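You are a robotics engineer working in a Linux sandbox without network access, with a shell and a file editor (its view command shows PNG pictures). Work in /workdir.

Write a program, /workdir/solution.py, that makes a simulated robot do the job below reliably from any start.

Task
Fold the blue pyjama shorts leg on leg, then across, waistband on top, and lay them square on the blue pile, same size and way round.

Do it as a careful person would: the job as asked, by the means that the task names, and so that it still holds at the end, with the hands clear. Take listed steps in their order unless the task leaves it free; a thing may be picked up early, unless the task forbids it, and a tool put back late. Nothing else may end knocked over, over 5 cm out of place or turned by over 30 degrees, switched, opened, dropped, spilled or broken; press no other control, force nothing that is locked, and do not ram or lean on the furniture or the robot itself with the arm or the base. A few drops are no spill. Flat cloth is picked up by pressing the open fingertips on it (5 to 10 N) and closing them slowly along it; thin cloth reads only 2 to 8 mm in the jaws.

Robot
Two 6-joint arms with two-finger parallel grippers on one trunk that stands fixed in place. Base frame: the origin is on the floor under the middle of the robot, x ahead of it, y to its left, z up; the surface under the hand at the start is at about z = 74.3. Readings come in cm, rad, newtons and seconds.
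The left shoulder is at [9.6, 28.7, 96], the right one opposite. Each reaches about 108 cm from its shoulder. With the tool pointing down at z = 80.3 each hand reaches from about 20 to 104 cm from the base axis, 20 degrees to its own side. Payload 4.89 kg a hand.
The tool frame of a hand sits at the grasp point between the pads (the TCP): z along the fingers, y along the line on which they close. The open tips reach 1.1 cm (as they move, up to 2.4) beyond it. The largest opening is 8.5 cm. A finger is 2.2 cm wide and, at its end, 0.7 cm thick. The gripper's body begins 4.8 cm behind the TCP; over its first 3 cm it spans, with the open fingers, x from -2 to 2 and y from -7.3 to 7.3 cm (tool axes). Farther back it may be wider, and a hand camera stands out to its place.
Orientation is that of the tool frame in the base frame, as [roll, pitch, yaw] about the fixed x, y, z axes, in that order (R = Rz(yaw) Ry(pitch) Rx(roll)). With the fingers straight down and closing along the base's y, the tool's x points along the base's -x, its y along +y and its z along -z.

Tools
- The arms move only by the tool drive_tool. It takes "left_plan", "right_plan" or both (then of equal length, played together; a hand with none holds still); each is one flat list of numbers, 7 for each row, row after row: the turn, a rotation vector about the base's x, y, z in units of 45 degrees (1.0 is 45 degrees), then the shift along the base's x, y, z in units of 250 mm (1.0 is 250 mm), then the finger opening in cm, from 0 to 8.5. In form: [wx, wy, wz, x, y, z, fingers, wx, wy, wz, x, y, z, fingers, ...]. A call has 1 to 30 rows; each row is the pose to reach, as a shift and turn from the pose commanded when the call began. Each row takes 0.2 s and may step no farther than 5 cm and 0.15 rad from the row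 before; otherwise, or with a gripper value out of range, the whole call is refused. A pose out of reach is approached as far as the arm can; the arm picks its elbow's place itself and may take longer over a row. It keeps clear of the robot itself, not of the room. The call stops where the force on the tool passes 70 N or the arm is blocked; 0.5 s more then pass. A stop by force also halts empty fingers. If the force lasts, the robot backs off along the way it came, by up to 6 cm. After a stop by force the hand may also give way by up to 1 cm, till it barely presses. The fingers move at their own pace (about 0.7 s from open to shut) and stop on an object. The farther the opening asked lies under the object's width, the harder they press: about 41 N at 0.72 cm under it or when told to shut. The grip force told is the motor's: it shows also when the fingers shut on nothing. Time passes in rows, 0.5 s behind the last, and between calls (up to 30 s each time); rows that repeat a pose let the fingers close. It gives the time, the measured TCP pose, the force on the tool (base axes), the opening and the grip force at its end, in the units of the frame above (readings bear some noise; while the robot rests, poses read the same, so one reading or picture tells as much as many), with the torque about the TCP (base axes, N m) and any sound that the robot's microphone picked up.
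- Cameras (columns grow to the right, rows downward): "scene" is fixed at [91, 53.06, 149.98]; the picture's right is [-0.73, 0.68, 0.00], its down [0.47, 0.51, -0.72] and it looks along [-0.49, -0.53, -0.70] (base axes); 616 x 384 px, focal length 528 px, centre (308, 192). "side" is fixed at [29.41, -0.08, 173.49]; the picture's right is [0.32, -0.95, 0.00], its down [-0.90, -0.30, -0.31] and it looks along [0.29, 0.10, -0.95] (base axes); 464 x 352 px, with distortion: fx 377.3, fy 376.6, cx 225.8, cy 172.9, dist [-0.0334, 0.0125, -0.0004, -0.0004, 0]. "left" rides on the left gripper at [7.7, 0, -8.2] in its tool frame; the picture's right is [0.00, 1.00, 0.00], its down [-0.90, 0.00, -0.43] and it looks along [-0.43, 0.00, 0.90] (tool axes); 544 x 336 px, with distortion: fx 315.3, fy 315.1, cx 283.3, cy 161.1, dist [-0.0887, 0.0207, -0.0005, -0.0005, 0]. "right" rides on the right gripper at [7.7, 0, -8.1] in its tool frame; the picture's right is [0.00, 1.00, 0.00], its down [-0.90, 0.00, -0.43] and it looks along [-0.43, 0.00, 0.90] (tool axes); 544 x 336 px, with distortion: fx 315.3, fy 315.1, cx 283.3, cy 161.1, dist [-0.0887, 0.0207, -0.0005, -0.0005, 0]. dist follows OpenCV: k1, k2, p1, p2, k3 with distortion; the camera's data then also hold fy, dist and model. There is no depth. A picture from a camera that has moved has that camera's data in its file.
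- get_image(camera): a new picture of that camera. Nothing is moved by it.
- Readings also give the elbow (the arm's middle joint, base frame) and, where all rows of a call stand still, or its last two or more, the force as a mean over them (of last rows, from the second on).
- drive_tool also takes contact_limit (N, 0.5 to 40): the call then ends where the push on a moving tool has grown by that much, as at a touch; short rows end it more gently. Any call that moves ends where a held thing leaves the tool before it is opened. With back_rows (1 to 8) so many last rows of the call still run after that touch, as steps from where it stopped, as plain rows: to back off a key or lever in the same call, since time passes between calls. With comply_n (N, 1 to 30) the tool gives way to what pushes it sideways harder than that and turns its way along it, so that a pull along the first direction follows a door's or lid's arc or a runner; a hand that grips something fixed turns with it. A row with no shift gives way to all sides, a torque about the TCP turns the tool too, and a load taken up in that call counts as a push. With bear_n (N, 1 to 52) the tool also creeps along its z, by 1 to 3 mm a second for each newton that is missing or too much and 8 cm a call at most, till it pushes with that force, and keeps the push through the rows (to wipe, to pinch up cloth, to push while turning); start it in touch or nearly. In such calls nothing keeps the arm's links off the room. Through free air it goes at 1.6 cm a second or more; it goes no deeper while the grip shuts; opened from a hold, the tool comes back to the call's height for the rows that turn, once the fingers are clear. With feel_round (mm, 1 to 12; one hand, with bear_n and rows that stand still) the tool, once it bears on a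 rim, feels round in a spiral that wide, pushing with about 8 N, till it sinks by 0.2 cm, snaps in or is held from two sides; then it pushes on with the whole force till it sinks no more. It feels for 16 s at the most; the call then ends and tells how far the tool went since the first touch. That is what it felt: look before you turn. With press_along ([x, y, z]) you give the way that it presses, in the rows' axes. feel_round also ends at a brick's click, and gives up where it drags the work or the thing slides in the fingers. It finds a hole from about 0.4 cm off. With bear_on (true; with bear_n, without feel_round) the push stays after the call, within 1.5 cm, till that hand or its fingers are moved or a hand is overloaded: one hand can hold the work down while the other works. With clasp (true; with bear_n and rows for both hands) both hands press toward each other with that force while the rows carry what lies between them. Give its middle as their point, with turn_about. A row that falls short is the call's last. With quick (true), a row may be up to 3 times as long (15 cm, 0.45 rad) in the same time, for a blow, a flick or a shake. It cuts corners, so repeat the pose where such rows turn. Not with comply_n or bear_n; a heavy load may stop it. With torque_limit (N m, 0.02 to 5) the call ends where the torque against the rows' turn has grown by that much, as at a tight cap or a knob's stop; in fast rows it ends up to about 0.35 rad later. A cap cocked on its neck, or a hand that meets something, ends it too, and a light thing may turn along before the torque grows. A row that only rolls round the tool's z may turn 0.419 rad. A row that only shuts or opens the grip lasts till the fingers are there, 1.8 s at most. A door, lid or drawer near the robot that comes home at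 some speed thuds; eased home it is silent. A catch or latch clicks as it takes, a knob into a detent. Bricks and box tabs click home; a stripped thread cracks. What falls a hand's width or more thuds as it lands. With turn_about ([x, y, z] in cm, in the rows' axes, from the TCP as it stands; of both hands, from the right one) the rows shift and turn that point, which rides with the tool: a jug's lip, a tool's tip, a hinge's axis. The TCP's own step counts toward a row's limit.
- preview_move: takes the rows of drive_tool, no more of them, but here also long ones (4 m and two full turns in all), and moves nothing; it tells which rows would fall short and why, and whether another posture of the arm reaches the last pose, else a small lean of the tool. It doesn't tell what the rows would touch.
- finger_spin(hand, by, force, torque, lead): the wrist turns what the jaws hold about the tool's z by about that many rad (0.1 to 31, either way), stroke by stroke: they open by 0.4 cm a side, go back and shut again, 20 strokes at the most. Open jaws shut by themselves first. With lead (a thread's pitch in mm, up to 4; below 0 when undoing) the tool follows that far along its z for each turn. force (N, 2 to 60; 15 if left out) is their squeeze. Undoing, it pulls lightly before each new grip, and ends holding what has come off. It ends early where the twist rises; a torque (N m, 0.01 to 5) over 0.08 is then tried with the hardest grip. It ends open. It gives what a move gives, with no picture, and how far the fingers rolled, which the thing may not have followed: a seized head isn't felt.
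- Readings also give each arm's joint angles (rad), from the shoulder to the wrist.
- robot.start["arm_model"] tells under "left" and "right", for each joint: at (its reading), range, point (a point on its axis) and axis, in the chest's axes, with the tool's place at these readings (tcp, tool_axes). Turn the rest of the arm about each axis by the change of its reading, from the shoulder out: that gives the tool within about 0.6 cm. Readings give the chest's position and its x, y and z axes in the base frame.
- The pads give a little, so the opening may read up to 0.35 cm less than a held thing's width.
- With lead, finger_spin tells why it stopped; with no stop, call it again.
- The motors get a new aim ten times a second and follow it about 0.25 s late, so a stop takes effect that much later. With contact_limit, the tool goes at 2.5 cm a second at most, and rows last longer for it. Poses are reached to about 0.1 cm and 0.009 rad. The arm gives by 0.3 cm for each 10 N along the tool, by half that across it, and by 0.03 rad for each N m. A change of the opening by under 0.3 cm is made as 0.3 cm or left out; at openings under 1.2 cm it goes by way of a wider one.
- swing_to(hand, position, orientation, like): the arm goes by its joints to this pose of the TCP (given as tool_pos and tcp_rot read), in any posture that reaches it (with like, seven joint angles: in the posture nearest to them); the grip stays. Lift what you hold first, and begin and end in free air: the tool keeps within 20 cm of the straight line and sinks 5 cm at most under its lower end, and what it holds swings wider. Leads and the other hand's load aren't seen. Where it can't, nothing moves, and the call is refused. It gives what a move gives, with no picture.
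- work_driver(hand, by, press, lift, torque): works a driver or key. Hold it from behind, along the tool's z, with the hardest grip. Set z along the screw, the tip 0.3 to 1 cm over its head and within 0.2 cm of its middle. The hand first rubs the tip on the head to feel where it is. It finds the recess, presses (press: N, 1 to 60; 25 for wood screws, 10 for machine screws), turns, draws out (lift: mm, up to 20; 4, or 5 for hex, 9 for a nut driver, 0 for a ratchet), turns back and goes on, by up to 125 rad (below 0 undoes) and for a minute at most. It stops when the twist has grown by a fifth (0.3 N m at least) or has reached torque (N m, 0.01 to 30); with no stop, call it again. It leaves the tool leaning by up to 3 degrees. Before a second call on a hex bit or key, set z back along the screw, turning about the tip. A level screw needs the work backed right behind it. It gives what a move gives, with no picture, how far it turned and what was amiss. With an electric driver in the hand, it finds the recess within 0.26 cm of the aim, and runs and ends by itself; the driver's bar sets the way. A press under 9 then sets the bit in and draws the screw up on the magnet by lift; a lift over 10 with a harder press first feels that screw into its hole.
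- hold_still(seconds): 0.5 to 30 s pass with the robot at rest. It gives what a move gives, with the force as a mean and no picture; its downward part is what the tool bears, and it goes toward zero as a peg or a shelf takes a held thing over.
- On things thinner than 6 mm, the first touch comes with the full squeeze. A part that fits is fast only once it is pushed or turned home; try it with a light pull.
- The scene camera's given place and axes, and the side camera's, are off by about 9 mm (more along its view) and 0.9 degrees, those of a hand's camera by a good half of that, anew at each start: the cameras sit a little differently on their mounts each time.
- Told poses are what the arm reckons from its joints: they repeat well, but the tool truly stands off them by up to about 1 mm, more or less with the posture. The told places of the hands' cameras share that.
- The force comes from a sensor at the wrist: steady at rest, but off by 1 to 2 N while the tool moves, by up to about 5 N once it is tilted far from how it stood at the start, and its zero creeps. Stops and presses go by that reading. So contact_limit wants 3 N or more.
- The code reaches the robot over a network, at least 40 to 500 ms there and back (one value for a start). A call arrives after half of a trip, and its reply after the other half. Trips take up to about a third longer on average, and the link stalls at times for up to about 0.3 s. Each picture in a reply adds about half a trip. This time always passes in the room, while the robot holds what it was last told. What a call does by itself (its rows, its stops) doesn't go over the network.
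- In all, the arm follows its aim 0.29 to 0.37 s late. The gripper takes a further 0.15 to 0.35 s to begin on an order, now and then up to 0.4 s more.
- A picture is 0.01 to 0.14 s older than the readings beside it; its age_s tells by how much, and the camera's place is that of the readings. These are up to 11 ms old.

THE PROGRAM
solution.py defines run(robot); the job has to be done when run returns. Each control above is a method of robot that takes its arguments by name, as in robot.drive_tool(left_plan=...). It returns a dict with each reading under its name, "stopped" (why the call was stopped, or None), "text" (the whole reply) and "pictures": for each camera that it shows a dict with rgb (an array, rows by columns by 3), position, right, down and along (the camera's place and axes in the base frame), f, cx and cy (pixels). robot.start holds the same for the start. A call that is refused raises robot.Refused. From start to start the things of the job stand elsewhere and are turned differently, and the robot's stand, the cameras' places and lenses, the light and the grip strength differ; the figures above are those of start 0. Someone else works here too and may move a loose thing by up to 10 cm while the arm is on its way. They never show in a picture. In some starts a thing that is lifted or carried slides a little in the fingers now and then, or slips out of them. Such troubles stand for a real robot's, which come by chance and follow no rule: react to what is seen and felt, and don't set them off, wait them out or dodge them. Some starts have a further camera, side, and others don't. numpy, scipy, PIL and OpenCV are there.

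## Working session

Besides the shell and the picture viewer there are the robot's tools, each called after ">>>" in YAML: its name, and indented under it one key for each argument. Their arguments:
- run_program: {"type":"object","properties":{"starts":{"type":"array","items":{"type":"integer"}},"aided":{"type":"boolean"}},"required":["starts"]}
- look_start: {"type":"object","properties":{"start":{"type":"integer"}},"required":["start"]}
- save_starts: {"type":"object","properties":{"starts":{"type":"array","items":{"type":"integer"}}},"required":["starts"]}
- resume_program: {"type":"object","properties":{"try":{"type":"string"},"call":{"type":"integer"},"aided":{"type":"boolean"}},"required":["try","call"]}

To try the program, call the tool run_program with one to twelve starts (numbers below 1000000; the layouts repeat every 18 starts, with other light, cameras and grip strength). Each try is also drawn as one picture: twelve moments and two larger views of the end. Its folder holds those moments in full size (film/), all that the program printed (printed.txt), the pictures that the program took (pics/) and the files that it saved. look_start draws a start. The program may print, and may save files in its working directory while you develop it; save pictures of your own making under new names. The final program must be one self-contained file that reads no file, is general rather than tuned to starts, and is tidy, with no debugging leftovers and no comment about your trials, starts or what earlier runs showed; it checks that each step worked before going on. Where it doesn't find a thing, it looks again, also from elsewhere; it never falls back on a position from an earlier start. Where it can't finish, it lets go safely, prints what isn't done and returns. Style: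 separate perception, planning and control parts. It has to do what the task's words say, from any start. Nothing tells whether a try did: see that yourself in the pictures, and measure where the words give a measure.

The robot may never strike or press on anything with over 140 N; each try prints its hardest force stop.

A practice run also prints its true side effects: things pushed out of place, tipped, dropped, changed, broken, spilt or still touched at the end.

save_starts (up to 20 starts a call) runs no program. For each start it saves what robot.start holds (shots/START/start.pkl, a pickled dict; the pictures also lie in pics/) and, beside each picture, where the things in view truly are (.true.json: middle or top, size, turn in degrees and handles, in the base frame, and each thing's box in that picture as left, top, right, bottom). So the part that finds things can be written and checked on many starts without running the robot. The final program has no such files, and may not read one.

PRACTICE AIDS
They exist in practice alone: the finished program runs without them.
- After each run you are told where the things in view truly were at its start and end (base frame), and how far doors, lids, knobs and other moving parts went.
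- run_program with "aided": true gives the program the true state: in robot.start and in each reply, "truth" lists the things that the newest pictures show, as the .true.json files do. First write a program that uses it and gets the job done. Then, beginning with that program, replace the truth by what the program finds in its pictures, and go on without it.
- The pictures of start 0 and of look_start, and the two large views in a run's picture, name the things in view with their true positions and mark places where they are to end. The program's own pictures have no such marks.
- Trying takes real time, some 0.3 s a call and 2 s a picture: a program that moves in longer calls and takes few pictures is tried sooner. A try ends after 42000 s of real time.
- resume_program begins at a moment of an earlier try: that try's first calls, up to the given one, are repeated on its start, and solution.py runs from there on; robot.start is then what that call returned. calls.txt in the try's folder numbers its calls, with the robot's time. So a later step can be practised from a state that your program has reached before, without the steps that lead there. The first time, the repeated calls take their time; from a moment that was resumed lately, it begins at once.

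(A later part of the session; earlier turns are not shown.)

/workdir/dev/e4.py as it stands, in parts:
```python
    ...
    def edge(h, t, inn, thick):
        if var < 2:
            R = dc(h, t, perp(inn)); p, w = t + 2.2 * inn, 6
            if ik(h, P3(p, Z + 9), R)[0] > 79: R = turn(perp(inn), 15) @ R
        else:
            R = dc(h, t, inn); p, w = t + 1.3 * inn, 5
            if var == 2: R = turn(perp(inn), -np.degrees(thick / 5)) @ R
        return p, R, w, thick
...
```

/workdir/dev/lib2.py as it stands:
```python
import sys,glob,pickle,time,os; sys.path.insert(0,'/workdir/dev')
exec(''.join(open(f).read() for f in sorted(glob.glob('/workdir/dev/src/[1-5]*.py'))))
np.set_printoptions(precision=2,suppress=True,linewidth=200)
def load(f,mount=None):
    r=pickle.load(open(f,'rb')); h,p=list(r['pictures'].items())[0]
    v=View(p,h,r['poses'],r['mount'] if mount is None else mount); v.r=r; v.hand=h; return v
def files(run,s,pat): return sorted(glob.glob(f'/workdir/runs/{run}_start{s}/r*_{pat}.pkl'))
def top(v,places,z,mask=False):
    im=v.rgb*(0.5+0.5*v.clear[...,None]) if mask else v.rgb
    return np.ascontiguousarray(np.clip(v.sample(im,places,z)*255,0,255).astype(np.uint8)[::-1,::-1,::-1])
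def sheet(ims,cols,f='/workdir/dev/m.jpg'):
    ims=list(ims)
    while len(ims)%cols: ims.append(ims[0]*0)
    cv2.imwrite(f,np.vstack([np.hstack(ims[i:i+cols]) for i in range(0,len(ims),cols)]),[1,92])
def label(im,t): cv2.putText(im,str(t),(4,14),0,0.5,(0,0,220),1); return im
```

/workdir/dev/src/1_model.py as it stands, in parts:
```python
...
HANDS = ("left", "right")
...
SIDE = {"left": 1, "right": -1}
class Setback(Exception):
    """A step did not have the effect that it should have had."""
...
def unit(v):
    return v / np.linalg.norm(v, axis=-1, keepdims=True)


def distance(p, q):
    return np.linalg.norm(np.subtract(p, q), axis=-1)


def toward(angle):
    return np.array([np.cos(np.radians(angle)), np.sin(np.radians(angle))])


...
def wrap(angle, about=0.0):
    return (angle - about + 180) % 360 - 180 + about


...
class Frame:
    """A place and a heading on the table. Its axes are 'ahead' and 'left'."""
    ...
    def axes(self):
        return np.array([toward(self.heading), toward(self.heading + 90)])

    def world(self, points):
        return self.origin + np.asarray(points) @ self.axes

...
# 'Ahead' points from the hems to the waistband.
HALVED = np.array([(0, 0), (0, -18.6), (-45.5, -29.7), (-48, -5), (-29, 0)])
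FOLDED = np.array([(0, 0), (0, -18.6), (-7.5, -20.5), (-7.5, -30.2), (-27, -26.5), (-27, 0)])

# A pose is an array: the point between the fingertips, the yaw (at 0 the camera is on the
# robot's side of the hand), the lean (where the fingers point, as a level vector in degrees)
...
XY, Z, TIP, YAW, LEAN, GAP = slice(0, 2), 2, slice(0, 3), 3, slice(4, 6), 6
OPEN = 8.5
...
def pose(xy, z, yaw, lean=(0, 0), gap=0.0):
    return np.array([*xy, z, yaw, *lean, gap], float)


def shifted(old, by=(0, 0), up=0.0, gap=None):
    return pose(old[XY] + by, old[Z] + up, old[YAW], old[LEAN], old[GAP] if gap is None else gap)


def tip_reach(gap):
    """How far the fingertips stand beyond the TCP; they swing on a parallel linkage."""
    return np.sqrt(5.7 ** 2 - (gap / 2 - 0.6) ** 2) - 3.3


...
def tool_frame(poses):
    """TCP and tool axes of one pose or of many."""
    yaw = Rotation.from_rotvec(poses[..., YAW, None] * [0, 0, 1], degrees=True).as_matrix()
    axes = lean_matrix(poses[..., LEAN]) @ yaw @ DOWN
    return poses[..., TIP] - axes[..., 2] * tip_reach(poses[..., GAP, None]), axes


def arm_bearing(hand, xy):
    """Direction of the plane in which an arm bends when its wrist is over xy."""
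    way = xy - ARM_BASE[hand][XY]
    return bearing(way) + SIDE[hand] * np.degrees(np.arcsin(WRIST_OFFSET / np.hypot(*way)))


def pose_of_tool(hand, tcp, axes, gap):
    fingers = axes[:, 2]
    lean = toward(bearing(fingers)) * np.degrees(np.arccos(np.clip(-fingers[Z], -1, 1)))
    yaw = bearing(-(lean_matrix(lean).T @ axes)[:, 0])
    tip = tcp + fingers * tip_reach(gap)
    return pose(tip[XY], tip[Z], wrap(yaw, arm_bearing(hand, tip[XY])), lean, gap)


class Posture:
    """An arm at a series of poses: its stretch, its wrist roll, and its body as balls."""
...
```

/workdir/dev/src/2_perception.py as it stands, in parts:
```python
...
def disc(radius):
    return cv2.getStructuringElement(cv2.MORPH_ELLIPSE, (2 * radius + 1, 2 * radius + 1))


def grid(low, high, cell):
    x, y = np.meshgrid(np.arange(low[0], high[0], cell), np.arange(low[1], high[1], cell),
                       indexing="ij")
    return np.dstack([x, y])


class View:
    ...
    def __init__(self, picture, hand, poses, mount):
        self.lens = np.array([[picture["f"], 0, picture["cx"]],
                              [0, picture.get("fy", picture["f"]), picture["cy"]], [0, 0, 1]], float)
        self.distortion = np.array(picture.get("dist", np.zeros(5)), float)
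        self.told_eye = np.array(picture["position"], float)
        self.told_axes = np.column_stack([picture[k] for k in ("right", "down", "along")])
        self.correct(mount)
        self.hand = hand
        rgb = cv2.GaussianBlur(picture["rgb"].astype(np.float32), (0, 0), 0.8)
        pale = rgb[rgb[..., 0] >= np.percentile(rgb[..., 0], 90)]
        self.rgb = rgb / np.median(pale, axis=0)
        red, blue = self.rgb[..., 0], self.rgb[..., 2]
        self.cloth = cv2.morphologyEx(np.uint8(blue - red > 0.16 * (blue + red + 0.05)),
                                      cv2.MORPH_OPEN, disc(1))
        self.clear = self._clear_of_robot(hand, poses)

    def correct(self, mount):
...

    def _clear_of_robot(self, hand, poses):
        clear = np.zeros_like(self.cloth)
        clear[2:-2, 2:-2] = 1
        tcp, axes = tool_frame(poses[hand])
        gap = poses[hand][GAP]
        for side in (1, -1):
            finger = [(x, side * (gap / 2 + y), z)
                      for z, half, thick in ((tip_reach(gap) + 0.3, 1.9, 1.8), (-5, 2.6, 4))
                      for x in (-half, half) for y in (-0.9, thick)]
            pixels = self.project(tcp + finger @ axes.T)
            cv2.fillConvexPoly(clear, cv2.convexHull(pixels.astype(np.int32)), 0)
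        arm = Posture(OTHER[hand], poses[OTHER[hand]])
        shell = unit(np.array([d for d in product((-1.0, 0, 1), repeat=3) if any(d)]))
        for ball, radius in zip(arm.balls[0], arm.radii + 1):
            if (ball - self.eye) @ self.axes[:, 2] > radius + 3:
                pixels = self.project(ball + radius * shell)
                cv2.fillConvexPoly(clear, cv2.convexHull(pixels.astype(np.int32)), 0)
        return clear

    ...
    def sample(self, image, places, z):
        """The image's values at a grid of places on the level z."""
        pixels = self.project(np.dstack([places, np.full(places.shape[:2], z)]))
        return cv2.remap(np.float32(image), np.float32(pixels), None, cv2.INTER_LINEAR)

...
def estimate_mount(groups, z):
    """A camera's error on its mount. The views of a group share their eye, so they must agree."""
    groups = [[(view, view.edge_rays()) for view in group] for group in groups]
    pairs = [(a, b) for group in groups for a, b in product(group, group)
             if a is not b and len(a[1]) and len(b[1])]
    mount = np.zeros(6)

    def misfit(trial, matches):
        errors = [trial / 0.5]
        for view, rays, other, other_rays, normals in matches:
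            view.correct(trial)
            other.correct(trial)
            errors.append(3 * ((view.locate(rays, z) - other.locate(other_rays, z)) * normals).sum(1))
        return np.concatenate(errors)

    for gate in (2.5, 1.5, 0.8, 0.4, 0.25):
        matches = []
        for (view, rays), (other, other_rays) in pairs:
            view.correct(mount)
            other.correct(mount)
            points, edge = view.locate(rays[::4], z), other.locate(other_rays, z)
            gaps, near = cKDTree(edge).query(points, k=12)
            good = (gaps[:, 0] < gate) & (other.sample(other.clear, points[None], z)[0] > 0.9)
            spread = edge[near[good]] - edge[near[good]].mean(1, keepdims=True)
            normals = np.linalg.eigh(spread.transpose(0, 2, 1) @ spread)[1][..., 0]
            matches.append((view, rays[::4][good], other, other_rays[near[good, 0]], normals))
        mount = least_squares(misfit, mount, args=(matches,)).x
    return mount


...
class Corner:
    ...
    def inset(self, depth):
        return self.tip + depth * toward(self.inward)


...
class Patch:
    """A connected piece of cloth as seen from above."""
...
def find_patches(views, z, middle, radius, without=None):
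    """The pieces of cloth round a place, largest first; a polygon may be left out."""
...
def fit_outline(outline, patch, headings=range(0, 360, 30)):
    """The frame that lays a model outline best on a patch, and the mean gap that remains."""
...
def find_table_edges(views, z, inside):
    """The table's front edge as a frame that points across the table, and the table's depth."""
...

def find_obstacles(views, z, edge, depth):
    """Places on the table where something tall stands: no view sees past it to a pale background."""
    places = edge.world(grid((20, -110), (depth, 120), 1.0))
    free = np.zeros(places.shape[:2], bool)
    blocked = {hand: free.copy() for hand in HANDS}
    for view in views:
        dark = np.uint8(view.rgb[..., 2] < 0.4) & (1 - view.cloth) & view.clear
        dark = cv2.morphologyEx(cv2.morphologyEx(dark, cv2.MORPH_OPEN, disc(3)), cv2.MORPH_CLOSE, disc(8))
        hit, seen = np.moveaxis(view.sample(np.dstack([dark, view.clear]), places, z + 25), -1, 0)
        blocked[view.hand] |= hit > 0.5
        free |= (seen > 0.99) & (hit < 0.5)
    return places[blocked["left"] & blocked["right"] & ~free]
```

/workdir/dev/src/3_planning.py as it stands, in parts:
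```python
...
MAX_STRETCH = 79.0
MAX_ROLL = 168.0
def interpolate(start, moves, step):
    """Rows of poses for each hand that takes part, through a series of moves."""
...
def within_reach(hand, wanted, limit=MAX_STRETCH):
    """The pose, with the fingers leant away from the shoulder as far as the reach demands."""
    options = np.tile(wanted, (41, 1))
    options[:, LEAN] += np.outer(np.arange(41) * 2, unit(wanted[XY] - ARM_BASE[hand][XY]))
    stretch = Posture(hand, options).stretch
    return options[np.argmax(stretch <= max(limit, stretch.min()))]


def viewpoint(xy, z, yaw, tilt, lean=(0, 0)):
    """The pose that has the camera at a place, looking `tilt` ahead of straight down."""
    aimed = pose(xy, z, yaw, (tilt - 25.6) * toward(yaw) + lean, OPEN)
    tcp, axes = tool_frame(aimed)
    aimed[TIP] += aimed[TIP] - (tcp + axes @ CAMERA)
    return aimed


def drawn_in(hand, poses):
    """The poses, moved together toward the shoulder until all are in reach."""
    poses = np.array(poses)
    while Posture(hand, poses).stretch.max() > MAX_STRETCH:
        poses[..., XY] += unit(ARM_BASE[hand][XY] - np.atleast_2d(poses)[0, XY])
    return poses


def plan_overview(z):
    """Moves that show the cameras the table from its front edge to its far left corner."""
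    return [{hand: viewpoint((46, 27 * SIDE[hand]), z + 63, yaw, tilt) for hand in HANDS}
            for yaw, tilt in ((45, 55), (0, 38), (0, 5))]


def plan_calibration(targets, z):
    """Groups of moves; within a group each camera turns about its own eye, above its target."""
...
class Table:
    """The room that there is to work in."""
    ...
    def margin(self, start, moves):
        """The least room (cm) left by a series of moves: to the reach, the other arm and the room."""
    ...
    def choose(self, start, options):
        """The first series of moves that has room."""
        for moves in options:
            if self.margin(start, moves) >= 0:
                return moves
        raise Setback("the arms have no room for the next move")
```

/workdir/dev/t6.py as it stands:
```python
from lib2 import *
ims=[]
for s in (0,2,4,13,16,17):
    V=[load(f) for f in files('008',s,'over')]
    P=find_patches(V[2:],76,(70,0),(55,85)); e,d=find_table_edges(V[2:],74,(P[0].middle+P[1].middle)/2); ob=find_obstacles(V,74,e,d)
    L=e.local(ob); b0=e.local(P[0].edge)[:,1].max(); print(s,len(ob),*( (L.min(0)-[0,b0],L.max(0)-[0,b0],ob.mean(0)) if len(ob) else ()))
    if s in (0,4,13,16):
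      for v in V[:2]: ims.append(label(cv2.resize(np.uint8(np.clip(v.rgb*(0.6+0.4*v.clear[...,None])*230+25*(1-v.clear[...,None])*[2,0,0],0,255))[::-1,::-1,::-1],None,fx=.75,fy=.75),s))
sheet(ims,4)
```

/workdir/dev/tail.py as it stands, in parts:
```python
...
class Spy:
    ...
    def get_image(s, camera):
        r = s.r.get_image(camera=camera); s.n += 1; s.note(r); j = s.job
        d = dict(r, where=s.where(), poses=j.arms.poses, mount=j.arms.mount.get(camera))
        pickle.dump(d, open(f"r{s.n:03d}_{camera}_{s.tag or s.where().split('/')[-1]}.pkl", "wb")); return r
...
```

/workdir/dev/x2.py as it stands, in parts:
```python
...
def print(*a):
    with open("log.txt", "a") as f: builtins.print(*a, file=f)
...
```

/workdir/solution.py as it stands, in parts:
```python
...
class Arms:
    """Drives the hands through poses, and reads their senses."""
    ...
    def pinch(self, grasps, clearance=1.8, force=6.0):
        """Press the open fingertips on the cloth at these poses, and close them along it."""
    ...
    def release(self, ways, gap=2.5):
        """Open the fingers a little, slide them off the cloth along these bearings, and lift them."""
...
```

View /workdir/dev/m.jpg

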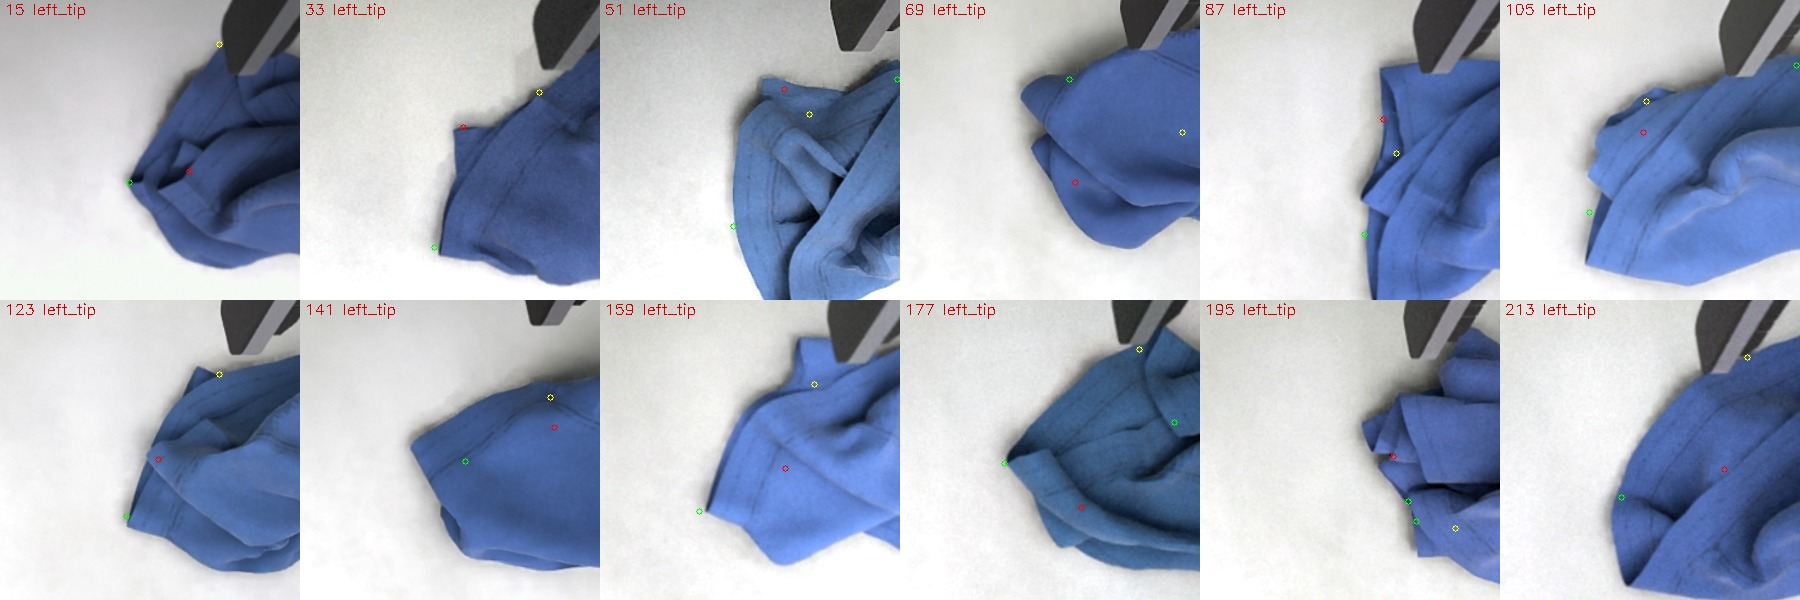

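```bash
cd /workdir && python - <<'E'
f='dev/src/1_model.py'; s=open(f).read()
a=s.index('HALVED ='); b=s.index('# A pose is')
s=s[:a]+'''HALVED = np.array([(0, 0), (0, -19), (-4, -19), (-15, -24), (-26.7, -27.3), (-46.5, -29.5),
                   (-48, -5), (-29, 0)])
FOLDED = np.array([(0, 0), (-0.2, -19.1), (-4, -19.2), (-7.2, -21), (-7.1, -28.7), (-8.4, -30.3),
                   (-23.5, -29), (-27, -27.4), (-27.5, -25), (-26.6, 0.2)])

'''+s[b:]
open(f,'w').write(s)
f='dev/src/2_perception.py'; s=open(f).read()
s=s.replace('''        self.clear = self._clear_of_robot(hand, poses)
''','''        self.clear = self._clear_of_robot(hand, poses, doubt=0.4 if mount.any() else 0.8)
''').replace("def _clear_of_robot(self, hand, poses):","def _clear_of_robot(self, hand, poses, doubt):")
s=s.replace('''for z, half, thick in ((tip_reach(gap) + 0.3, 1.9, 1.8), (-5, 2.6, 4))
                      for x in (-half, half) for y in (-0.9, thick)]''','''for z, half, thick in ((tip_reach(gap) + doubt, 1.1, 1.0), (-5, 1.8, 3.2))
                      for x in (-half - doubt, half + doubt) for y in (-doubt, thick + doubt)]''')
a=s.index('def find_obstacles')
s=s[:a]+'''def find_plants(views, z, front, depth):
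    """Places on the table above which every view that covers them shows leaves."""
    places = front.world(grid((0, -110), (depth, 130), 1.0))
    free = np.zeros(places.shape[:2], bool)
    leafy = {hand: free.copy() for hand in HANDS}
    for view in views:
        red, green, blue = np.moveaxis(cv2.blur(view.rgb, (5, 5)), -1, 0)
        leaves = np.uint8((green > 1.25 * blue) & (green > red) & (blue < 0.3))
        leaves = cv2.dilate(cv2.morphologyEx(leaves, cv2.MORPH_OPEN, disc(1)), disc(6))
        hit, seen = np.moveaxis(view.sample(np.dstack([leaves, view.clear]), places, z + 20), -1, 0)
        leafy[view.hand] |= (seen > 0.99) & (hit > 0.5)
        free |= (seen > 0.99) & (hit < 0.5)
    return places[leafy["left"] & leafy["right"] & ~free]
'''
s=s.replace('''            good = (gaps[:, 0] < gate) & (other.sample(other.clear, points[None], z)[0] > 0.9)
''','''            shared = other.sample(other.clear, points[None], z)[0] > 0.9
            good = shared & (gaps[:, 0] < gate)
            if good.sum() < 0.4 * shared.sum() - 5:
                raise Setback("the pictures for the calibration disagree")
''')
open(f,'w').write(s)
f='dev/src/3_planning.py'; s=open(f).read()
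s=s.replace('''    return [{hand: viewpoint((46, 27 * SIDE[hand]), z + 63, yaw, tilt) for hand in HANDS}
            for yaw, tilt in ((45, 55), (0, 38), (0, 5))]''','''    return [{hand: viewpoint((46, 27 * SIDE[hand]), z + 63, yaw, tilt) for hand, yaw in zip(HANDS, yaws)}
            for yaws, tilt in (((38, 58), 64), ((0, 0), 38), ((0, 0), 5))]''')
s=s.replace("obstacles","plants")
s+='''
    def at(self, hand, a, b, height, yaw, gap=0.0):
        """A pose `a` beyond the front edge and `b` left of the pile, leant as the reach demands."""
        return within_reach(hand, pose(self.front.world((a, b)), self.z + height,
                                       self.front.heading + yaw, gap=gap))

    def above(self, hand, xy, height=42, yaw=0):
        """A pose from which a hand's camera looks down on a place."""
        yaw += self.front.heading
        wanted = viewpoint(xy - 0.25 * height * toward(yaw), self.z + height, yaw, 22)
        return within_reach(hand, drawn_in(hand, wanted, MAX_STRETCH + 6))


def plan_grasps(table, start, wanted):
    """A move to hover over the wanted pinches, and the pinches, as little leant and turned as may be."""
    changes = sorted(product((0, 180), (0, 10, 20, 30, -10, -20), (0, 15, -15, 30, -30)),
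                     key=lambda change: np.abs(change) @ (0.15, 1, 1.5))
    options = []
    for hand, p in wanted.items():
        yaws = [wrap(p[YAW] + flip + twist, arm_bearing(hand, p[XY])) for flip, _, twist in changes]
        poses = np.array([pose(p[XY], p[Z] + 0.02 * abs(lean), yaw, lean * toward(yaw), p[GAP])
                          for yaw, (_, lean, _) in zip(yaws, changes)])
        arm = Posture(hand, poses)
        usable = np.flatnonzero((arm.stretch < MAX_STRETCH + 1) & (np.abs(arm.roll) < MAX_ROLL - 10))
        options.append([(rank, poses[rank]) for rank in usable[:12]])
    choices = (dict(zip(wanted, (p for _, p in ranked)))
               for ranked in sorted(product(*options), key=lambda ranked: sum(r for r, _ in ranked)))
    return table.choose(start, ([{hand: within_reach(hand, shifted(p, up=12, gap=OPEN))
                                  for hand, p in grasps.items()}, grasps] for grasps in choices))


def plan_line(table, middle, turn, span, height, yaw=60):
    """Both hands level, on a line that is turned by `turn` against the table's front edge."""
    return {hand: table.at(hand, *(middle + SIDE[hand] * span / 2 * toward(turn + 90)),
                           height, turn - SIDE[hand] * yaw) for hand in HANDS}
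'''
s=s.replace('''def drawn_in(hand, poses):''','''def drawn_in(hand, poses, limit=MAX_STRETCH):''').replace("stretch.max() > MAX_STRETCH:","stretch.max() > limit:")
open(f,'w').write(s)
E
cat > dev/src/5_task.py <<'E'


# ======================================================================================
# The job
# ======================================================================================

ROUGH_TABLE_Z = 74.3
PILE_HEIGHT = 3.0


class Job:
    def __init__(self, robot):
        self.arms = Arms(robot)
        self.table = None
        self.pile = None

    # ---- looking

    def go(self, *moves, step=4.5):
        self.arms.move(*self.table.choose(self.arms.poses, [moves]), step=step)

    def survey(self):
        """Find the table, the pile and the shorts, and calibrate the hand cameras."""
        arms, z, views = self.arms, ROUGH_TABLE_Z, []
        for move in plan_overview(z):
            arms.move(move)
            views += [arms.look(hand) for hand in HANDS]
        patches = find_patches(views[2:], z + 2, (70, 0), (55, 85))[:2]
        if len(patches) < 2:
            raise Setback("the shorts and the pile are not both in view")
        pile, heap = sorted(patches, key=lambda patch: fit_outline(FOLDED, patch)[1])
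        front, depth = find_table_edges(views[2:], z, (pile.middle + heap.middle) / 2)
        front.origin = front.world((0, front.local(pile.edge)[:, 1].max()))
        self.table = table = Table(z, front, depth, find_plants(views, z, front, depth))

        bare = 14, front.local(heap.edge)[:, 1].max() + 16
        self.go({"left": table.at("left", *bare, 9, -45, 5)})
        self.go({"left": table.at("left", *bare, 3, -45, 5)}, step=2)
        height, push = arms.touch("left", z - 4)
        table.z = height + 0.03 * push
        self.go({"left": table.at("left", *bare, 20, -60, OPEN)})

        groups = {hand: [] for hand in HANDS}
        for moves in plan_calibration({"left": heap.middle, "right": pile.middle}, table.z):
            views = []
            for move in moves:
                self.go(move)
                views += [arms.look(hand) for hand in HANDS]
            for hand in HANDS:
                groups[hand].append([view for view in views if view.hand == hand])
        for hand in HANDS:
            arms.mount[hand] = estimate_mount(groups[hand], table.z + PILE_HEIGHT)
        pile = find_patches(groups["right"][0], table.z + PILE_HEIGHT, pile.middle, (25, 25))[0]
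        self.pile = fit_outline(FOLDED, pile)[0]
        return self.shorts_in(groups["left"][0], heap.middle, 25)

    def shorts_in(self, views, middle, radius):
        centre = FOLDED.mean(0)
        pile = self.pile.world(FOLDED + 2.5 * unit(FOLDED - centre))
        patches = find_patches(views, self.table.z + 0.5, middle, (radius, radius), without=pile)
        if not patches:
            raise Setback("the shorts are not in view")
        return patches[0]

    def see(self, places, height=42, yaw=0):
        """The shorts, as seen from above these places (by hand, in the table's frame)."""
        places = {hand: self.table.front.world(place) for hand, place in places.items()}
        self.go({hand: self.table.above(hand, xy, height, yaw) for hand, xy in places.items()})
        return self.shorts_in([self.arms.look(hand) for hand in places],
                              np.mean(list(places.values()), axis=0), 50)

    # ---- handling

    def take(self, corners, inset=2.2, gap=5.0):
        """Pinch corners that lie on the table, after a second look from close by."""
        def plan():
            return plan_grasps(self.table, self.arms.poses,
                               {hand: pose(corner.inset(inset), self.table.z, corner.inward, gap=gap)
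                                for hand, corner in corners.items()})

        self.arms.move(plan()[0])
        corners = {hand: self.shorts_in([self.arms.look(hand)], corner.tip, 20)
                   .corner(corner.inward + 180, corner.tip) for hand, corner in corners.items()}
        log("take", corners)
        self.arms.pinch(plan()[1])

    def put_down(self, hand):
        """Let go of what a hand holds, close above the table."""
        here = self.arms.poses[hand]
        if here[Z] > self.table.z + 8:
            self.go({hand: within_reach(hand, pose(here[XY], self.table.z + 6, here[YAW]))})
        self.arms.release({hand: self.arms.poses[hand][YAW] + 180})

    def hold_up(self, middle, turn, height, longest, slack=1.0):
        """Lift the shorts between both hands and draw them wide; returns the hands' span."""
        span = min(self.arms.span - 1, longest)
        self.go(plan_line(self.table, middle, turn, span, height))
        self.arms.tighten(longest, slack)
        log("span", span, self.arms.span)
        return self.arms.span

    def take_lowest(self, heap):
        """Hang the shorts from the left hand, and take the end that trails with the right."""
        table, arms = self.table, self.arms
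        spot = heap.middle + np.array([4, 6]) @ table.front.axes
        hover, grasp = plan_grasps(table, arms.poses,
                                   {"left": pose(spot, table.z, table.front.heading, gap=4)})
        arms.move(hover)
        arms.look("left")
        arms.move({"left": shifted(hover["left"], up=-2, gap=4)})
        arms.pinch(grasp, clearance=4.5, force=4)
        self.go({"left": table.at("left", 18, 16, 60, 0), "right": table.at("right", 12, -18, 25, 60, OPEN)})
        self.go({"left": table.at("left", 18, 50, 28, -30)}, step=3.5)
        shorts = self.see({"right": (18, 20)}, height=34, yaw=80)
        self.take({"right": shorts.corner(table.front.heading - 90)})

    def take_apex(self):
        """Lay the shorts down from a taut line; the left hand changes to the corner that trails."""
        table = self.table
        span = self.hold_up((7, 34), 0, 50, 68)
        self.go(plan_line(table, (38, 34), 0, span, 14))
        self.put_down("left")
        shorts = self.see({"left": (16, 30)})
        self.take({"left": shorts.corner(table.front.heading + 180)})

    def take_waist(self):
        """Held by both hems, the shorts lay their waistband flat; the right hand changes to its end."""
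        table = self.table
        span = self.hold_up((37, 26), -15, 47, 55)
        self.go(plan_line(table, (13, 33), -15, span, 21))
        self.put_down("right")
        shorts = self.see({"right": (32, 20)}, height=38, yaw=70)
        near, far = (shorts.corner(table.front.heading - 15 + side * 50) for side in (-1, 1))
        log("waist", near, far, distance(near.tip, far.tip))
        if not 33 < distance(near.tip, far.tip) < 43:
            raise Setback("the waistband does not lie flat")
        self.take({"right": near})

    def pair_legs(self, tilt=0):
        """Held by one side seam: lay the other leg down, and bring this leg's corners on to its corners."""
        table, arms = self.table, self.arms
        span = self.hold_up((6, 46), -14, 52, 48, 0.5)
        hang = plan_line(table, (6, 46), -14, np.sqrt(span ** 2 - tilt ** 2), 58 - tilt / 5)
        self.go({hand: within_reach(hand, shifted(p, up=SIDE[hand] * tilt / 2)) for hand, p in hang.items()})
        length = np.sqrt(span ** 2 - 10 ** 2)
        self.go({"left": table.at("left", 36, 10 + length, 27, -70), "right": table.at("right", 36, 10, 17, 70)},
                {"left": table.at("left", 20, 10 + length, 18, -75), "right": table.at("right", 26, 10, 12, 75)},
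                step=3.5)
        corners = {}
        for hand in HANDS:
            shorts = self.shorts_in([arms.look(hand)], arms.poses[hand][XY], 30)
            corners[hand] = shorts.corner(table.front.heading + 180 - SIDE[hand] * 40)
        log("pair", corners, distance(*(c.tip for c in corners.values())))
        down = {hand: pose(c.inset(2.2), table.z + 1.2, wrap(c.inward)) for hand, c in corners.items()}
        excess = max(0, distance(down["left"][XY], down["right"][XY]) - span)
        way = unit(down["left"][XY] - down["right"][XY])
        down = {hand: shifted(p, -SIDE[hand] * way * excess / 2) for hand, p in down.items()}
        self.go({hand: shifted(p, 1.5 * table.front.axes[0], 4) for hand, p in down.items()}, down, step=2.5)
        arms.release({hand: p[YAW] + 180 for hand, p in down.items()})
        return corners

    def smooth(self, corners):
        """Lift both legs by their side seams, so that they hang smooth, and draw them on to the table."""
        table, arms = self.table, self.arms
        self.take(corners, inset=2.8, gap=6)
        span = self.hold_up((24, 31), 20, 30, 47, 0.3)
        self.go(plan_line(table, (38, 34), 20, span, 27, yaw=45), step=3)
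        self.go(plan_line(table, (16, 27), 20, span, 3, yaw=45), plan_line(table, (14, 26), 20, span, 1, yaw=45),
                step=3)
        arms.release({hand: p[YAW] + 180 for hand, p in arms.poses.items()})

    def see_halved(self):
        shorts = self.see({"left": (22, 42), "right": (28, 12)})
        frame, error = fit_outline(HALVED, shorts, [self.table.front.heading - 90])
        log("halved", shorts.area, shorts.whole, frame, error)
        return shorts, frame, error

    def fold_on_pile(self, shorts, frame, line=26.5, end=24.0):
        """Lift the halved shorts by the line of the cross fold, and draw them on to the pile."""
        table, arms, pile = self.table, self.arms, self.pile
        local = frame.local(shorts.points)
        across = local[np.abs(local[:, 0] + line) < 1.5, 1]
        held = {"left": across.max() - 2.2, "right": across.min() + 2.2}
        hover, grasps = plan_grasps(table, arms.poses, {
            hand: pose(frame.world((-line, side)), table.z, frame.heading + 90, gap=6)
            for hand, side in held.items()})
        log("cross", held, grasps)
        arms.move(hover)
        arms.pinch(grasps, clearance=2.5)
        self.go({hand: within_reach(hand, shifted(p, up=33, gap=0)) for hand, p in grasps.items()}, step=3.5)

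        def over_pile(ahead, height, lean):
            return {hand: within_reach(hand, pose(
                pile.world((ahead, side)), table.z + PILE_HEIGHT + height,
                wrap(grasps[hand][YAW] + pile.heading - frame.heading), lean * pile.axes[0]), 80.5)
                for hand, side in held.items()}

        arms.move(*table.choose(arms.poses, ([over_pile(ahead, 29, 0)] for ahead in range(2, -10, -1))), step=3.5)
        self.go(over_pile(-end, 1.8, 30), step=2.5)
        arms.release({hand: pile.heading + 180 for hand in HANDS})
E
cat > dev/e7.py <<'E'
def go(spy):
    j = spy.job = Job(spy); arms = j.arms
    k = int(np.argmin(abs(np.array(SIG) - spy.start["pictures"]["scene"]["position"][0]))); tilt = (0, 10, -10)[k % 3]; log("variant", k, tilt)
    def tag(t): spy.tag = t
    tag("survey"); heap = j.survey(); log(j.table.z, j.table.front, j.table.depth, len(j.table.plants), j.table.plants.mean(0), j.pile)
    for attempt in range(2):
        try:
            tag("lowest"); j.take_lowest(heap)
            tag("apex1"); j.take_apex()
            tag("waist"); j.take_waist()
            break
        except Setback as e:
            log("SETBACK", e)
            if attempt: raise
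            for h in sorted(arms.holding): j.put_down(h)
            tag("find"); heap = j.see({"left": (22, 42), "right": (28, 12)})
    tag("apex2"); j.take_apex()
    tag("pair"); c = j.pair_legs(tilt)
    tag("paired"); j.see_halved()
    tag("smooth1"); j.smooth(c)
    tag("half1"); s, f, e = j.see_halved()
    if k % 2:
        tag("smooth2"); j.smooth({"left": s.corner(f.heading - 135), "right": s.corner(f.heading - 40)})
        tag("half2"); s, f, e = j.see_halved()
    tag("cross"); j.fold_on_pile(s, f)
    tag("end"); c = j.pile.world((-13.5, -15))
    for yaw in (90, -60):
        j.go({"left": j.table.at("left", 10, 35, 25, 0, OPEN), "right": within_reach("right", viewpoint(c, j.table.z + 40, yaw, 5))}); arms.look("right")
E
cat > dev/mk.py <<'E'
# mk.py exp.py starts... -> solution.py
import sys,glob,pickle
sig=[float(pickle.load(open(f'/workdir/shots/{s}/start.pkl','rb'))['pictures']['scene']['position'][0]) for s in sys.argv[2:]]
src=''.join(open(f).read() for f in sorted(glob.glob('/workdir/dev/src/[1-5]*.py')))
open('/workdir/solution.py','w').write(src+open('/workdir/dev/tail.py').read()+f'SIG={sig}\n'+open('/workdir/dev/'+sys.argv[1]).read())
E
cat > dev/dry.py <<'E'
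# kinematic dry run: fake robot + fake perception, on measured layouts
from lib2 import *
log=lambda *a: None
LAY={0:(27.4,-3.5,(54.9,-26.2),-105,(91.6,62.7)),2:(24.4,1,(58.6,-39.9),-78,(84,50)),4:(53.7,-2,(81.9,-30.1),-74,(114,63)),13:(23.7,-1,(49,-33.8),-83,(83,56)),16:(39.6,-2.5,(70.8,-6),-104,(102,80)),17:(51.1,-5,(80.2,-40.3),-98,(116,48)),6:(44.7,-2,(74.6,-47.4),-77,(106,55)),12:(50.3,5,(81.1,-31.4),-84,(104,63)),14:(28.3,6,(63.7,-37.6),-60,(82,60)),7:(26.4,-5.5,(45.2,-29.6),-98,(91,60)),1:(29.2,-3,(59.5,-31.2),-112,(92,58))}
class FA(Arms):
    def __init__(s): s.P={'left':pose((55,30),105,0,gap=8.5),'right':pose((55,-30),105,0,gap=8.5)}; s.holding=set(); s.t=0; s.taut=0
    poses=property(lambda s:{h:p.copy() for h,p in s.P.items()})
    def _drive(s,rows,**k):
        for h,r in rows.items():
            t,a=tool_frame(np.vstack([s.P[h],r])); assert distance(t[1:],t[:-1]).max()<5 and Rotation.from_matrix(a[1:]@a[:-1].transpose(0,2,1)).magnitude().max()<.15
            st=Posture(h,r).stretch.max()
            if st>81.2: print('  STRETCH',h,st,s.tag)
            s.P[h]=pose_of_tool(h,*tool_frame(r[-1]),r[-1,GAP])
        s.t+=len(r)*.2+.7
    def thickness(s,h): return .4
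    def look(s,h): s.t+=.4
    def touch(s,h,lo): s.P[h][Z]=lo+.9; s.t+=1.8; return lo+.9,5
    def tighten(s,longest,slack):
        l,r=s.P.values(); w=unit(l[XY]-r[XY]); d=min(longest,s.taut)-s.span
        s.move({h:shifted(p,SIDE[h]*w*d/2) for h,p in s.P.items()},step=.5)
def setup(n):
    x,hd,pc,yaw,pl=LAY[n]; j=Job.__new__(Job); j.arms=FA(); j.pile=Frame(np.array(pc),yaw+90); j.pile.origin=j.pile.world((13.5,15.3))
    f=Frame(x*toward(hd),hd); f.origin=f.world((0,f.local(j.pile.world(FOLDED))[:,1].max()+.7))
    j.table=Table(74,f,71,np.array([pl+5*toward(a) for a in range(0,360,20)])); j.Q=[]
    class P:
        def corner(s,outward,near=None):
            if near is not None: return Corner(near,wrap(outward+180),90)
            return Corner(f.world(j.Q.pop(0)),wrap(outward+180),90)
    j.shorts_in=lambda *a:P()
    return j,f
if __name__=='__main__':
  for n in LAY:
    j,f=setup(n); a=j.arms
    try:
        a.tag='lowest'; j.Q=[(18,20)]; j.take_lowest(Patch(f.world([[20,24]]),None,True))
        a.tag='apex1'; a.taut=50; j.Q=[(10,40)]; j.take_apex()
        a.tag='waist'; a.taut=64; j.Q=[(31,8),(41,45)]; j.take_waist()
        a.tag='apex2'; a.taut=62; j.Q=[(14,17)]; j.take_apex()
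        a.tag='pair'; a.taut=44; j.Q=[(7,53),(18,9)]; c=j.pair_legs(10)
        a.tag='smooth'; a.taut=43; j.smooth(c)
        a.tag='see'; j.see({"left": (22, 42), "right": (28, 12)})
        G=Frame(np.zeros(2),f.heading-83); G.origin=f.world((14,26))-G.world((-23,-22))
        pts=grid((-30,-27.2),(-20,0),.2).reshape(-1,2); log=lambda *a: print('  ',a[2]) if a[0]=='cross' else None
        a.tag='cross'; j.fold_on_pile(Patch(G.world(pts),None,True),G); print(n,'ok',round(a.t))
    except Setback as e:
        import traceback; print(n,a.tag,e,[ (t.name,t.lineno) for t in traceback.extract_tb(e.__traceback__)][1:3])
E
cd dev && python dry.py; sed -i 's/find_obstacles/find_plants/' t6.py; python t6.py
```

```text
0 73 [58.   64.49] [71.   85.49] [97.55 64.47]
2 46 [51.   68.37] [70.   83.37] [89.35 53.09]
4 252 [47.   67.64] [71.   92.64] [116.01  66.59]
13 0
16 2 [65.   69.49] [66.   71.49] [108.73  81.33]
17 148 [48.   69.98] [66.   82.98] [113.08  50.06]<string>:115: RuntimeWarning: invalid value encountered in arcsin
Traceback (most recent call last):
  File "/workdir/dev/dry.py", line 35, in <module>
    a.tag='lowest'; j.Q=[(18,20)]; j.take_lowest(Patch(f.world([[20,24]]),None,True))
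                                   ~~~~~~~~~~~~~^^^^^^^^^^^^^^^^^^^^^^^^^^^^^^^^^^^^^
  File "<string>", line 761, in take_lowest
  File "<string>", line 730, in take
NameError: name 'log' is not defined
```

```bash
cd /workdir/dev && sed -i 's|np.arcsin(WRIST_OFFSET / np.hypot(\*way))|np.arcsin(min(1, WRIST_OFFSET / np.hypot(*way)))|' src/1_model.py && sed -i "s/^log=lambda \*a: None/import builtins; builtins.log=lambda *a: print('  ',*a[2].values()) if a[0]=='cross' else None/" dry.py && python dry.py
```

```text
   [62.   23.82 74.2   3.5  -9.98 -0.61  6.  ] [39.44 22.44 74.    3.5   0.    0.    6.  ]
0 ok 169
   [57.26 10.24 74.    8.    0.    0.    6.  ] [34.88  7.1  74.    8.    0.    0.    6.  ]
2 cross the arms have no room for the next move [('fold_on_pile', 844), ('choose', 494)]
   [87.51 21.02 74.    5.    0.    0.    6.  ] [65.   19.05 74.2   5.    9.96  0.87  6.  ]
4 cross the arms have no room for the next move [('fold_on_pile', 844), ('choose', 494)]
   [57.01 15.66 74.    6.    0.    0.    6.  ] [34.53 13.3  74.2   6.    9.95  1.05  6.  ]
13 cross the arms have no room for the next move [('fold_on_pile', 844), ('choose', 494)]
   [74.63 44.24 74.    4.5   0.    0.    6.  ] [52.1  42.47 74.6   4.5  29.91  2.35  6.  ]
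16 cross the arms have no room for the next move [('fold_on_pile', 836), ('go', 666)]
   [85.16  8.18 74.    2.    0.    0.    6.  ] [62.58  7.39 74.2   2.    9.99  0.35  6.  ]
17 cross the arms have no room for the next move [('fold_on_pile', 844), ('choose', 494)]
   [77.89  3.35 74.    5.    0.    0.    6.  ] [55.38  1.38 74.    5.    0.    0.    6.  ]
6 cross the arms have no room for the next move [('fold_on_pile', 844), ('choose', 494)]
   [82.16 16.97 74.   12.    0.    0.    6.  ] [60.05 12.27 74.2  12.    9.78  2.08  6.  ]
12 ok 169
   [60.16 14.35 74.   13.    0.    0.    6.  ] [38.14  9.26 74.   13.    0.    0.    6.  ]
14 cross the arms have no room for the next move [('fold_on_pile', 844), ('choose', 494)]
   [61.4  17.68 74.    1.5   0.    0.    6.  ] [38.81 17.09 74.2   1.5  10.    0.26  6.  ]
7 cross the arms have no room for the next move [('fold_on_pile', 844), ('choose', 494)]
   [63.37 20.15 74.    4.    0.    0.    6.  ] [40.82 18.57 74.2   4.    9.98  0.7   6.  ]
1 ok 169
```

```bash
cd /workdir/dev && wc -l src/* && cat > why.py <<'E'
import dry
from dry import *
import lib2
N=sum([[n]*k for n,k in (('upper',9),('elbow',4),('fore',9),('w1',4),('w2',4),('tool',5),('knuck',4),('cam',2))],[])
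old=Table.choose
def choose(s,start,options):
    options=list(options)
    try: return old(s,start,options)
    except Setback:
        moves=max(options,key=lambda m:s.margin(start,m))
        rows=interpolate(start,[{**start,**moves[0]},*moves[1:]],6); l,r=[Posture(h,rows[h]) for h in HANDS]
        ap=distance(l.balls[:,:,None],r.balls[:,None])-l.radii[:,None]-r.radii; i,a,b=np.unravel_index(ap.argmin(),ap.shape)
        print('   margin',round(s.margin(start,moves),1),'apart',ap.min((1,2)).round(),N[a],N[b],'stretch',l.stretch.max().round(1),r.stretch.max().round(1),'roll',abs(l.roll).max().round(),abs(r.roll).max().round(),'low',[round((x.balls[...,2]-x.radii).min()-s.z,1) for x in (l,r)]); print('     ',*moves[-1].values())
        raise
Table.choose=choose
exec(open('dry.py').read().split("if __name__=='__main__':")[1].replace('\n  ','\n'))
E
python why.py | grep -v "^   \["
```

```text
  153 src/1_model.py
  243 src/2_perception.py
  133 src/3_planning.py
  117 src/4_control.py
  200 src/5_task.py
  846 total
0 ok 169
   margin -2.4 apart [ 4.  4.  2.  1.  1.  1.  1.  2.  3.  5.  7.  9. 11.] cam tool stretch 79.7 69.1 roll 139.0 116.0 low [np.float64(16.0), np.float64(16.0)]
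      [ 71.08 -24.06 106.   102.    14.04 -14.25   0.  ] [ 75.78 -46.17 106.   102.     0.     0.     0.  ]
2 cross the arms have no room for the next move [('fold_on_pile', 844), ('choose', 8)]
   margin -2.1 apart [ 3.  3.  3.  2.  1.  1.  1.  2.  2.  4.  5.  7.  9. 11. 13.] cam tool stretch 80.4 79.7 roll 132.0 110.0 low [np.float64(16.0), np.float64(16.0)]
      [ 93.24 -13.43 106.   106.    35.45 -22.52   0.  ] [ 99.47 -35.15 106.   106.    21.94   1.61   0.  ]
4 cross the arms have no room for the next move [('fold_on_pile', 844), ('choose', 8)]
   margin -1.6 apart [6. 6. 4. 3. 2. 2. 1. 2. 2. 3. 4. 6. 8.] cam tool stretch 79.5 59.6 roll 135.0 110.0 low [np.float64(16.0), np.float64(16.0)]
      [ 61.82 -19.23 106.    97.     1.35  -1.48   0.  ] [ 64.57 -41.66 106.    97.     0.     0.     0.  ]
13 cross the arms have no room for the next move [('fold_on_pile', 844), ('choose', 8)]
   margin -3.6 apart [ 7.  5.  4.  3.  2. -1.] upper tool stretch 68.6 78.3 roll 9.0 51.0 low [np.float64(11.8), np.float64(8.6)]
      [ 74.63  44.24 107.     4.5    0.     0.     0.  ] [ 52.1   42.47 107.6    4.5   37.57  16.4    0.  ]
16 cross the arms have no room for the next move [('fold_on_pile', 836), ('go', 666)]
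   margin -0.4 apart [ 3.  4.  3.  3.  3.  3.  4.  5.  6.  8. 10. 12. 15. 17.] cam tool stretch 81.1 79.6 roll 119.0 98.0 low [np.float64(16.0), np.float64(16.0)]
      [ 90.41 -28.71 106.    82.    56.73 -47.52   0.  ] [ 87.27 -51.09 106.    82.     0.    -0.     0.  ]
17 cross the arms have no room for the next move [('fold_on_pile', 844), ('choose', 8)]
   margin -2.3 apart [ 3.  3.  2.  1.  1.  1.  2.  3.  4.  5.  7.  9. 12. 14. 16. 17.] cam tool stretch 80.3 80.0 roll 142.0 120.0 low [np.float64(16.0), np.float64(16.0)]
      [ 86.8  -31.34 106.   103.    50.35 -45.7    0.  ] [ 91.88 -53.36 106.   103.     7.93  -1.05   0.  ]
6 cross the arms have no room for the next move [('fold_on_pile', 844), ('choose', 8)]
12 ok 169
   margin -4.3 apart [ 4.  4.  2.  1. -0. -1. -1. -1. -0.  1.  2.  4.  6.  8. 10.] cam tool stretch 79.6 73.7 roll 155.0 128.0 low [np.float64(16.0), np.float64(16.0)]
      [ 69.81 -19.18 106.   120.     8.66  -8.3    0.  ] [ 81.11 -38.75 106.   120.     0.     0.     0.  ]
14 cross the arms have no room for the next move [('fold_on_pile', 844), ('choose', 8)]
   margin -0.2 apart [5. 5. 5. 4. 3. 3. 3. 4. 5. 6. 8.] cam tool stretch 79.7 62.0 roll 120.0 96.0 low [np.float64(16.0), np.float64(16.0)]
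      [ 62.34 -18.98 106.    82.     1.36  -1.47   0.  ] [ 59.2  -41.36 106.    82.     0.     0.     0.  ]
7 cross the arms have no room for the next move [('fold_on_pile', 844), ('choose', 8)]
1 ok 169
```

```bash
cd /workdir/dev && python - <<'E'
f='src/5_task.py'; s=open(f).read()
a=s.index("        self.go({hand: within_reach(hand, shifted(p, up=33")
s=s[:a]+'''        source = Frame(frame.world((-line, 0)), frame.heading)

        def hands(at, height, lean=0, splay=10):
            return {hand: within_reach(hand, pose(
                at.world((0, side)), table.z + PILE_HEIGHT + height,
                grasps[hand][YAW] + wrap(at.heading - frame.heading),
                np.array([lean, -SIDE[hand] * splay]) @ at.axes), 80.5) for hand, side in held.items()}

        def carry(ahead, first):
            return [hands(Frame(source.origin + u * (pile.world((ahead, 0)) - source.origin),
                                source.heading + u * wrap(pile.heading - source.heading)), 30)
                    for u in np.linspace(first, 1, 5)]

        arms.move(*table.choose(arms.poses, (carry(*option) for option in product(range(2, -10, -1), (0, 0.2, 0.4)))),
                  step=3.5)
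        arms.look("scene")
        self.go(hands(Frame(pile.world((-end, 0)), pile.heading), 1.8, 30, 5), step=2.5)
        arms.look("right")
        arms.release({hand: pile.heading + 180 for hand in HANDS})
'''.replace('arms.look("scene")','arms.robot.get_image(camera="scene")')
open(f,'w').write(s)
E
python why.py | grep -v "^   \["
```

```text
Traceback (most recent call last):
  File "/workdir/dev/why.py", line 16, in <module>
    exec(open('dry.py').read().split("if __name__=='__main__':")[1].replace('\n  ','\n'))
    ~~~~^^^^^^^^^^^^^^^^^^^^^^^^^^^^^^^^^^^^^^^^^^^^^^^^^^^^^^^^^^^^^^^^^^^^^^^^^^^^^^^^^
  File "<string>", line 14, in <module>
  File "<string>", line 851, in fold_on_pile
AttributeError: 'FA' object has no attribute 'robot'
```

```bash
cd /workdir/dev && sed -i '/arms.robot.get_image(camera="scene")/d' src/5_task.py && python why.py | grep -v "^   \[" && python - <<'E'
s=open('e7.py').read()
s=s.replace('''    def tag(t): spy.tag = t
''','''    def tag(t): spy.tag = t
    old = arms.tighten
    def tighten(*a): old(*a); spy.get_image("scene")
    arms.tighten = tighten
''')
open('e7.py','w').write(s)
E
python mk.py e7.py 0 4 16 && python -c "import ast;ast.parse(open('/workdir/solution.py').read())"
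```

```text
0 ok 170
2 ok 170
4 ok 170
13 ok 169
16 ok 168
17 ok 169
6 ok 170
12 ok 170
   margin -2.1 apart [12. 11. 11. 10. 10.  9.  5.] w2 upper stretch 76.9 70.6 roll 179.0 157.0 low [np.float64(7.0), np.float64(7.0)]
      [ 48.16 -31.68  78.8  120.    28.48  10.67   0.  ] [ 59.46 -51.25  78.8  120.    23.48  19.33   0.  ]
14 cross the arms have no room for the next move [('fold_on_pile', 851), ('go', 666)]
7 ok 169
1 ok 170
```

>>> run_program:
  starts: [0,4,16]
  aided: true

```text
start 0: the program ran to its end; ended at 225 s after 138 calls; force stops 0; side effects: pyjama shorts is still touched; picture: runs/009_start0/film.png
truly, at the start (base frame, cm): blue pyjama shorts middle [48.9, 14.0, 76.9], its own corners (two of the hem, then the upper outer ends) [[50.7, 21.9, 74.4], [53.6, 4.5, 74.4], [48.3, 15.0, 76.4], [51.1, 16.3, 77.1]], the middle of its top edge [52.1, 21.6, 76.7], 21% lying open; folded pyjama shorts middle [54.9, -26.2, 76.7], turned -105.0 degrees; folded pyjama shorts middle [53.5, -25.0, 75.1], turned -107.0 degrees; snake plant middle [91.6, 62.7, 99.3], turned -82.0 degrees
truly, at the end (base frame, cm): blue pyjama shorts middle [58.6, -19.5, 78.9], its own corners (two of the hem, then the upper outer ends) [[65.4, -17.6, 77.7], [55.5, -40.3, 78.4], [66.4, -37.2, 78.3], [72.2, -19.0, 75.9]], the middle of its top edge [73.6, -22.0, 77.3], 36% lying open; folded pyjama shorts middle [54.9, -26.2, 76.7], turned -105.0 degrees; folded pyjama shorts middle [53.5, -25.0, 75.1], turned -107.0 degrees
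Setback('the right hand fell short (None)')

start 4: the program ran to its end; ended at 199 s after 125 calls; force stops 0; side effects: pyjama shorts is still touched; picture: runs/009_start4/film.png
truly, at the start (base frame, cm): blue pyjama shorts middle [72.8, 13.1, 76.6], its own corners (two of the hem, then the upper outer ends) [[75.2, 20.8, 74.1], [76.9, 3.3, 74.1], [72.3, 14.1, 76.1], [75.2, 15.3, 76.8]], the middle of its top edge [76.5, 20.5, 76.4], 21% lying open; folded pyjama shorts middle [81.9, -30.1, 76.4], turned -74.0 degrees
truly, at the end (base frame, cm): blue pyjama shorts middle [80.3, 26.7, 78.3], its own corners (two of the hem, then the upper outer ends) [[110.4, 17.0, 74.1], [55.9, 9.0, 75.7], [73.3, 41.7, 94.7], [86.9, 44.1, 74.8]], the middle of its top edge [75.7, 43.0, 84.0], 45% lying open; folded pyjama shorts middle [81.9, -30.1, 76.4], turned -74.0 degrees; folded pyjama shorts middle [79.8, -29.6, 74.8], turned -77.0 degrees
Setback('the waistband does not lie flat')

start 16: the program ran to its end; ended at 101 s after 55 calls; force stops 0; side effects: pyjama shorts is still touched; picture: runs/009_start16/film.png
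truly, at the start (base frame, cm): blue pyjama shorts middle [60.5, 29.6, 76.2], its own corners (two of the hem, then the upper outer ends) [[63.9, 36.9, 73.7], [63.2, 19.3, 73.7], [60.1, 30.7, 75.7], [63.2, 31.4, 76.4]], the middle of its top edge [65.2, 36.3, 76.0], 21% lying open; folded pyjama shorts middle [70.8, -6.0, 76.0], turned -104.0 degrees; folded pyjama shorts middle [69.5, -4.8, 74.3], turned -106.0 degrees
truly, at the end (base frame, cm): blue pyjama shorts middle [47.6, 64.2, 75.9], its own corners (two of the hem, then the upper outer ends) [[46.0, 52.0, 73.7], [61.3, 63.2, 73.7], [47.9, 59.7, 74.5], [53.3, 70.1, 73.9]], the middle of its top edge [46.5, 73.2, 74.3], 21% lying open
Setback('there is no cloth in the right hand')
```

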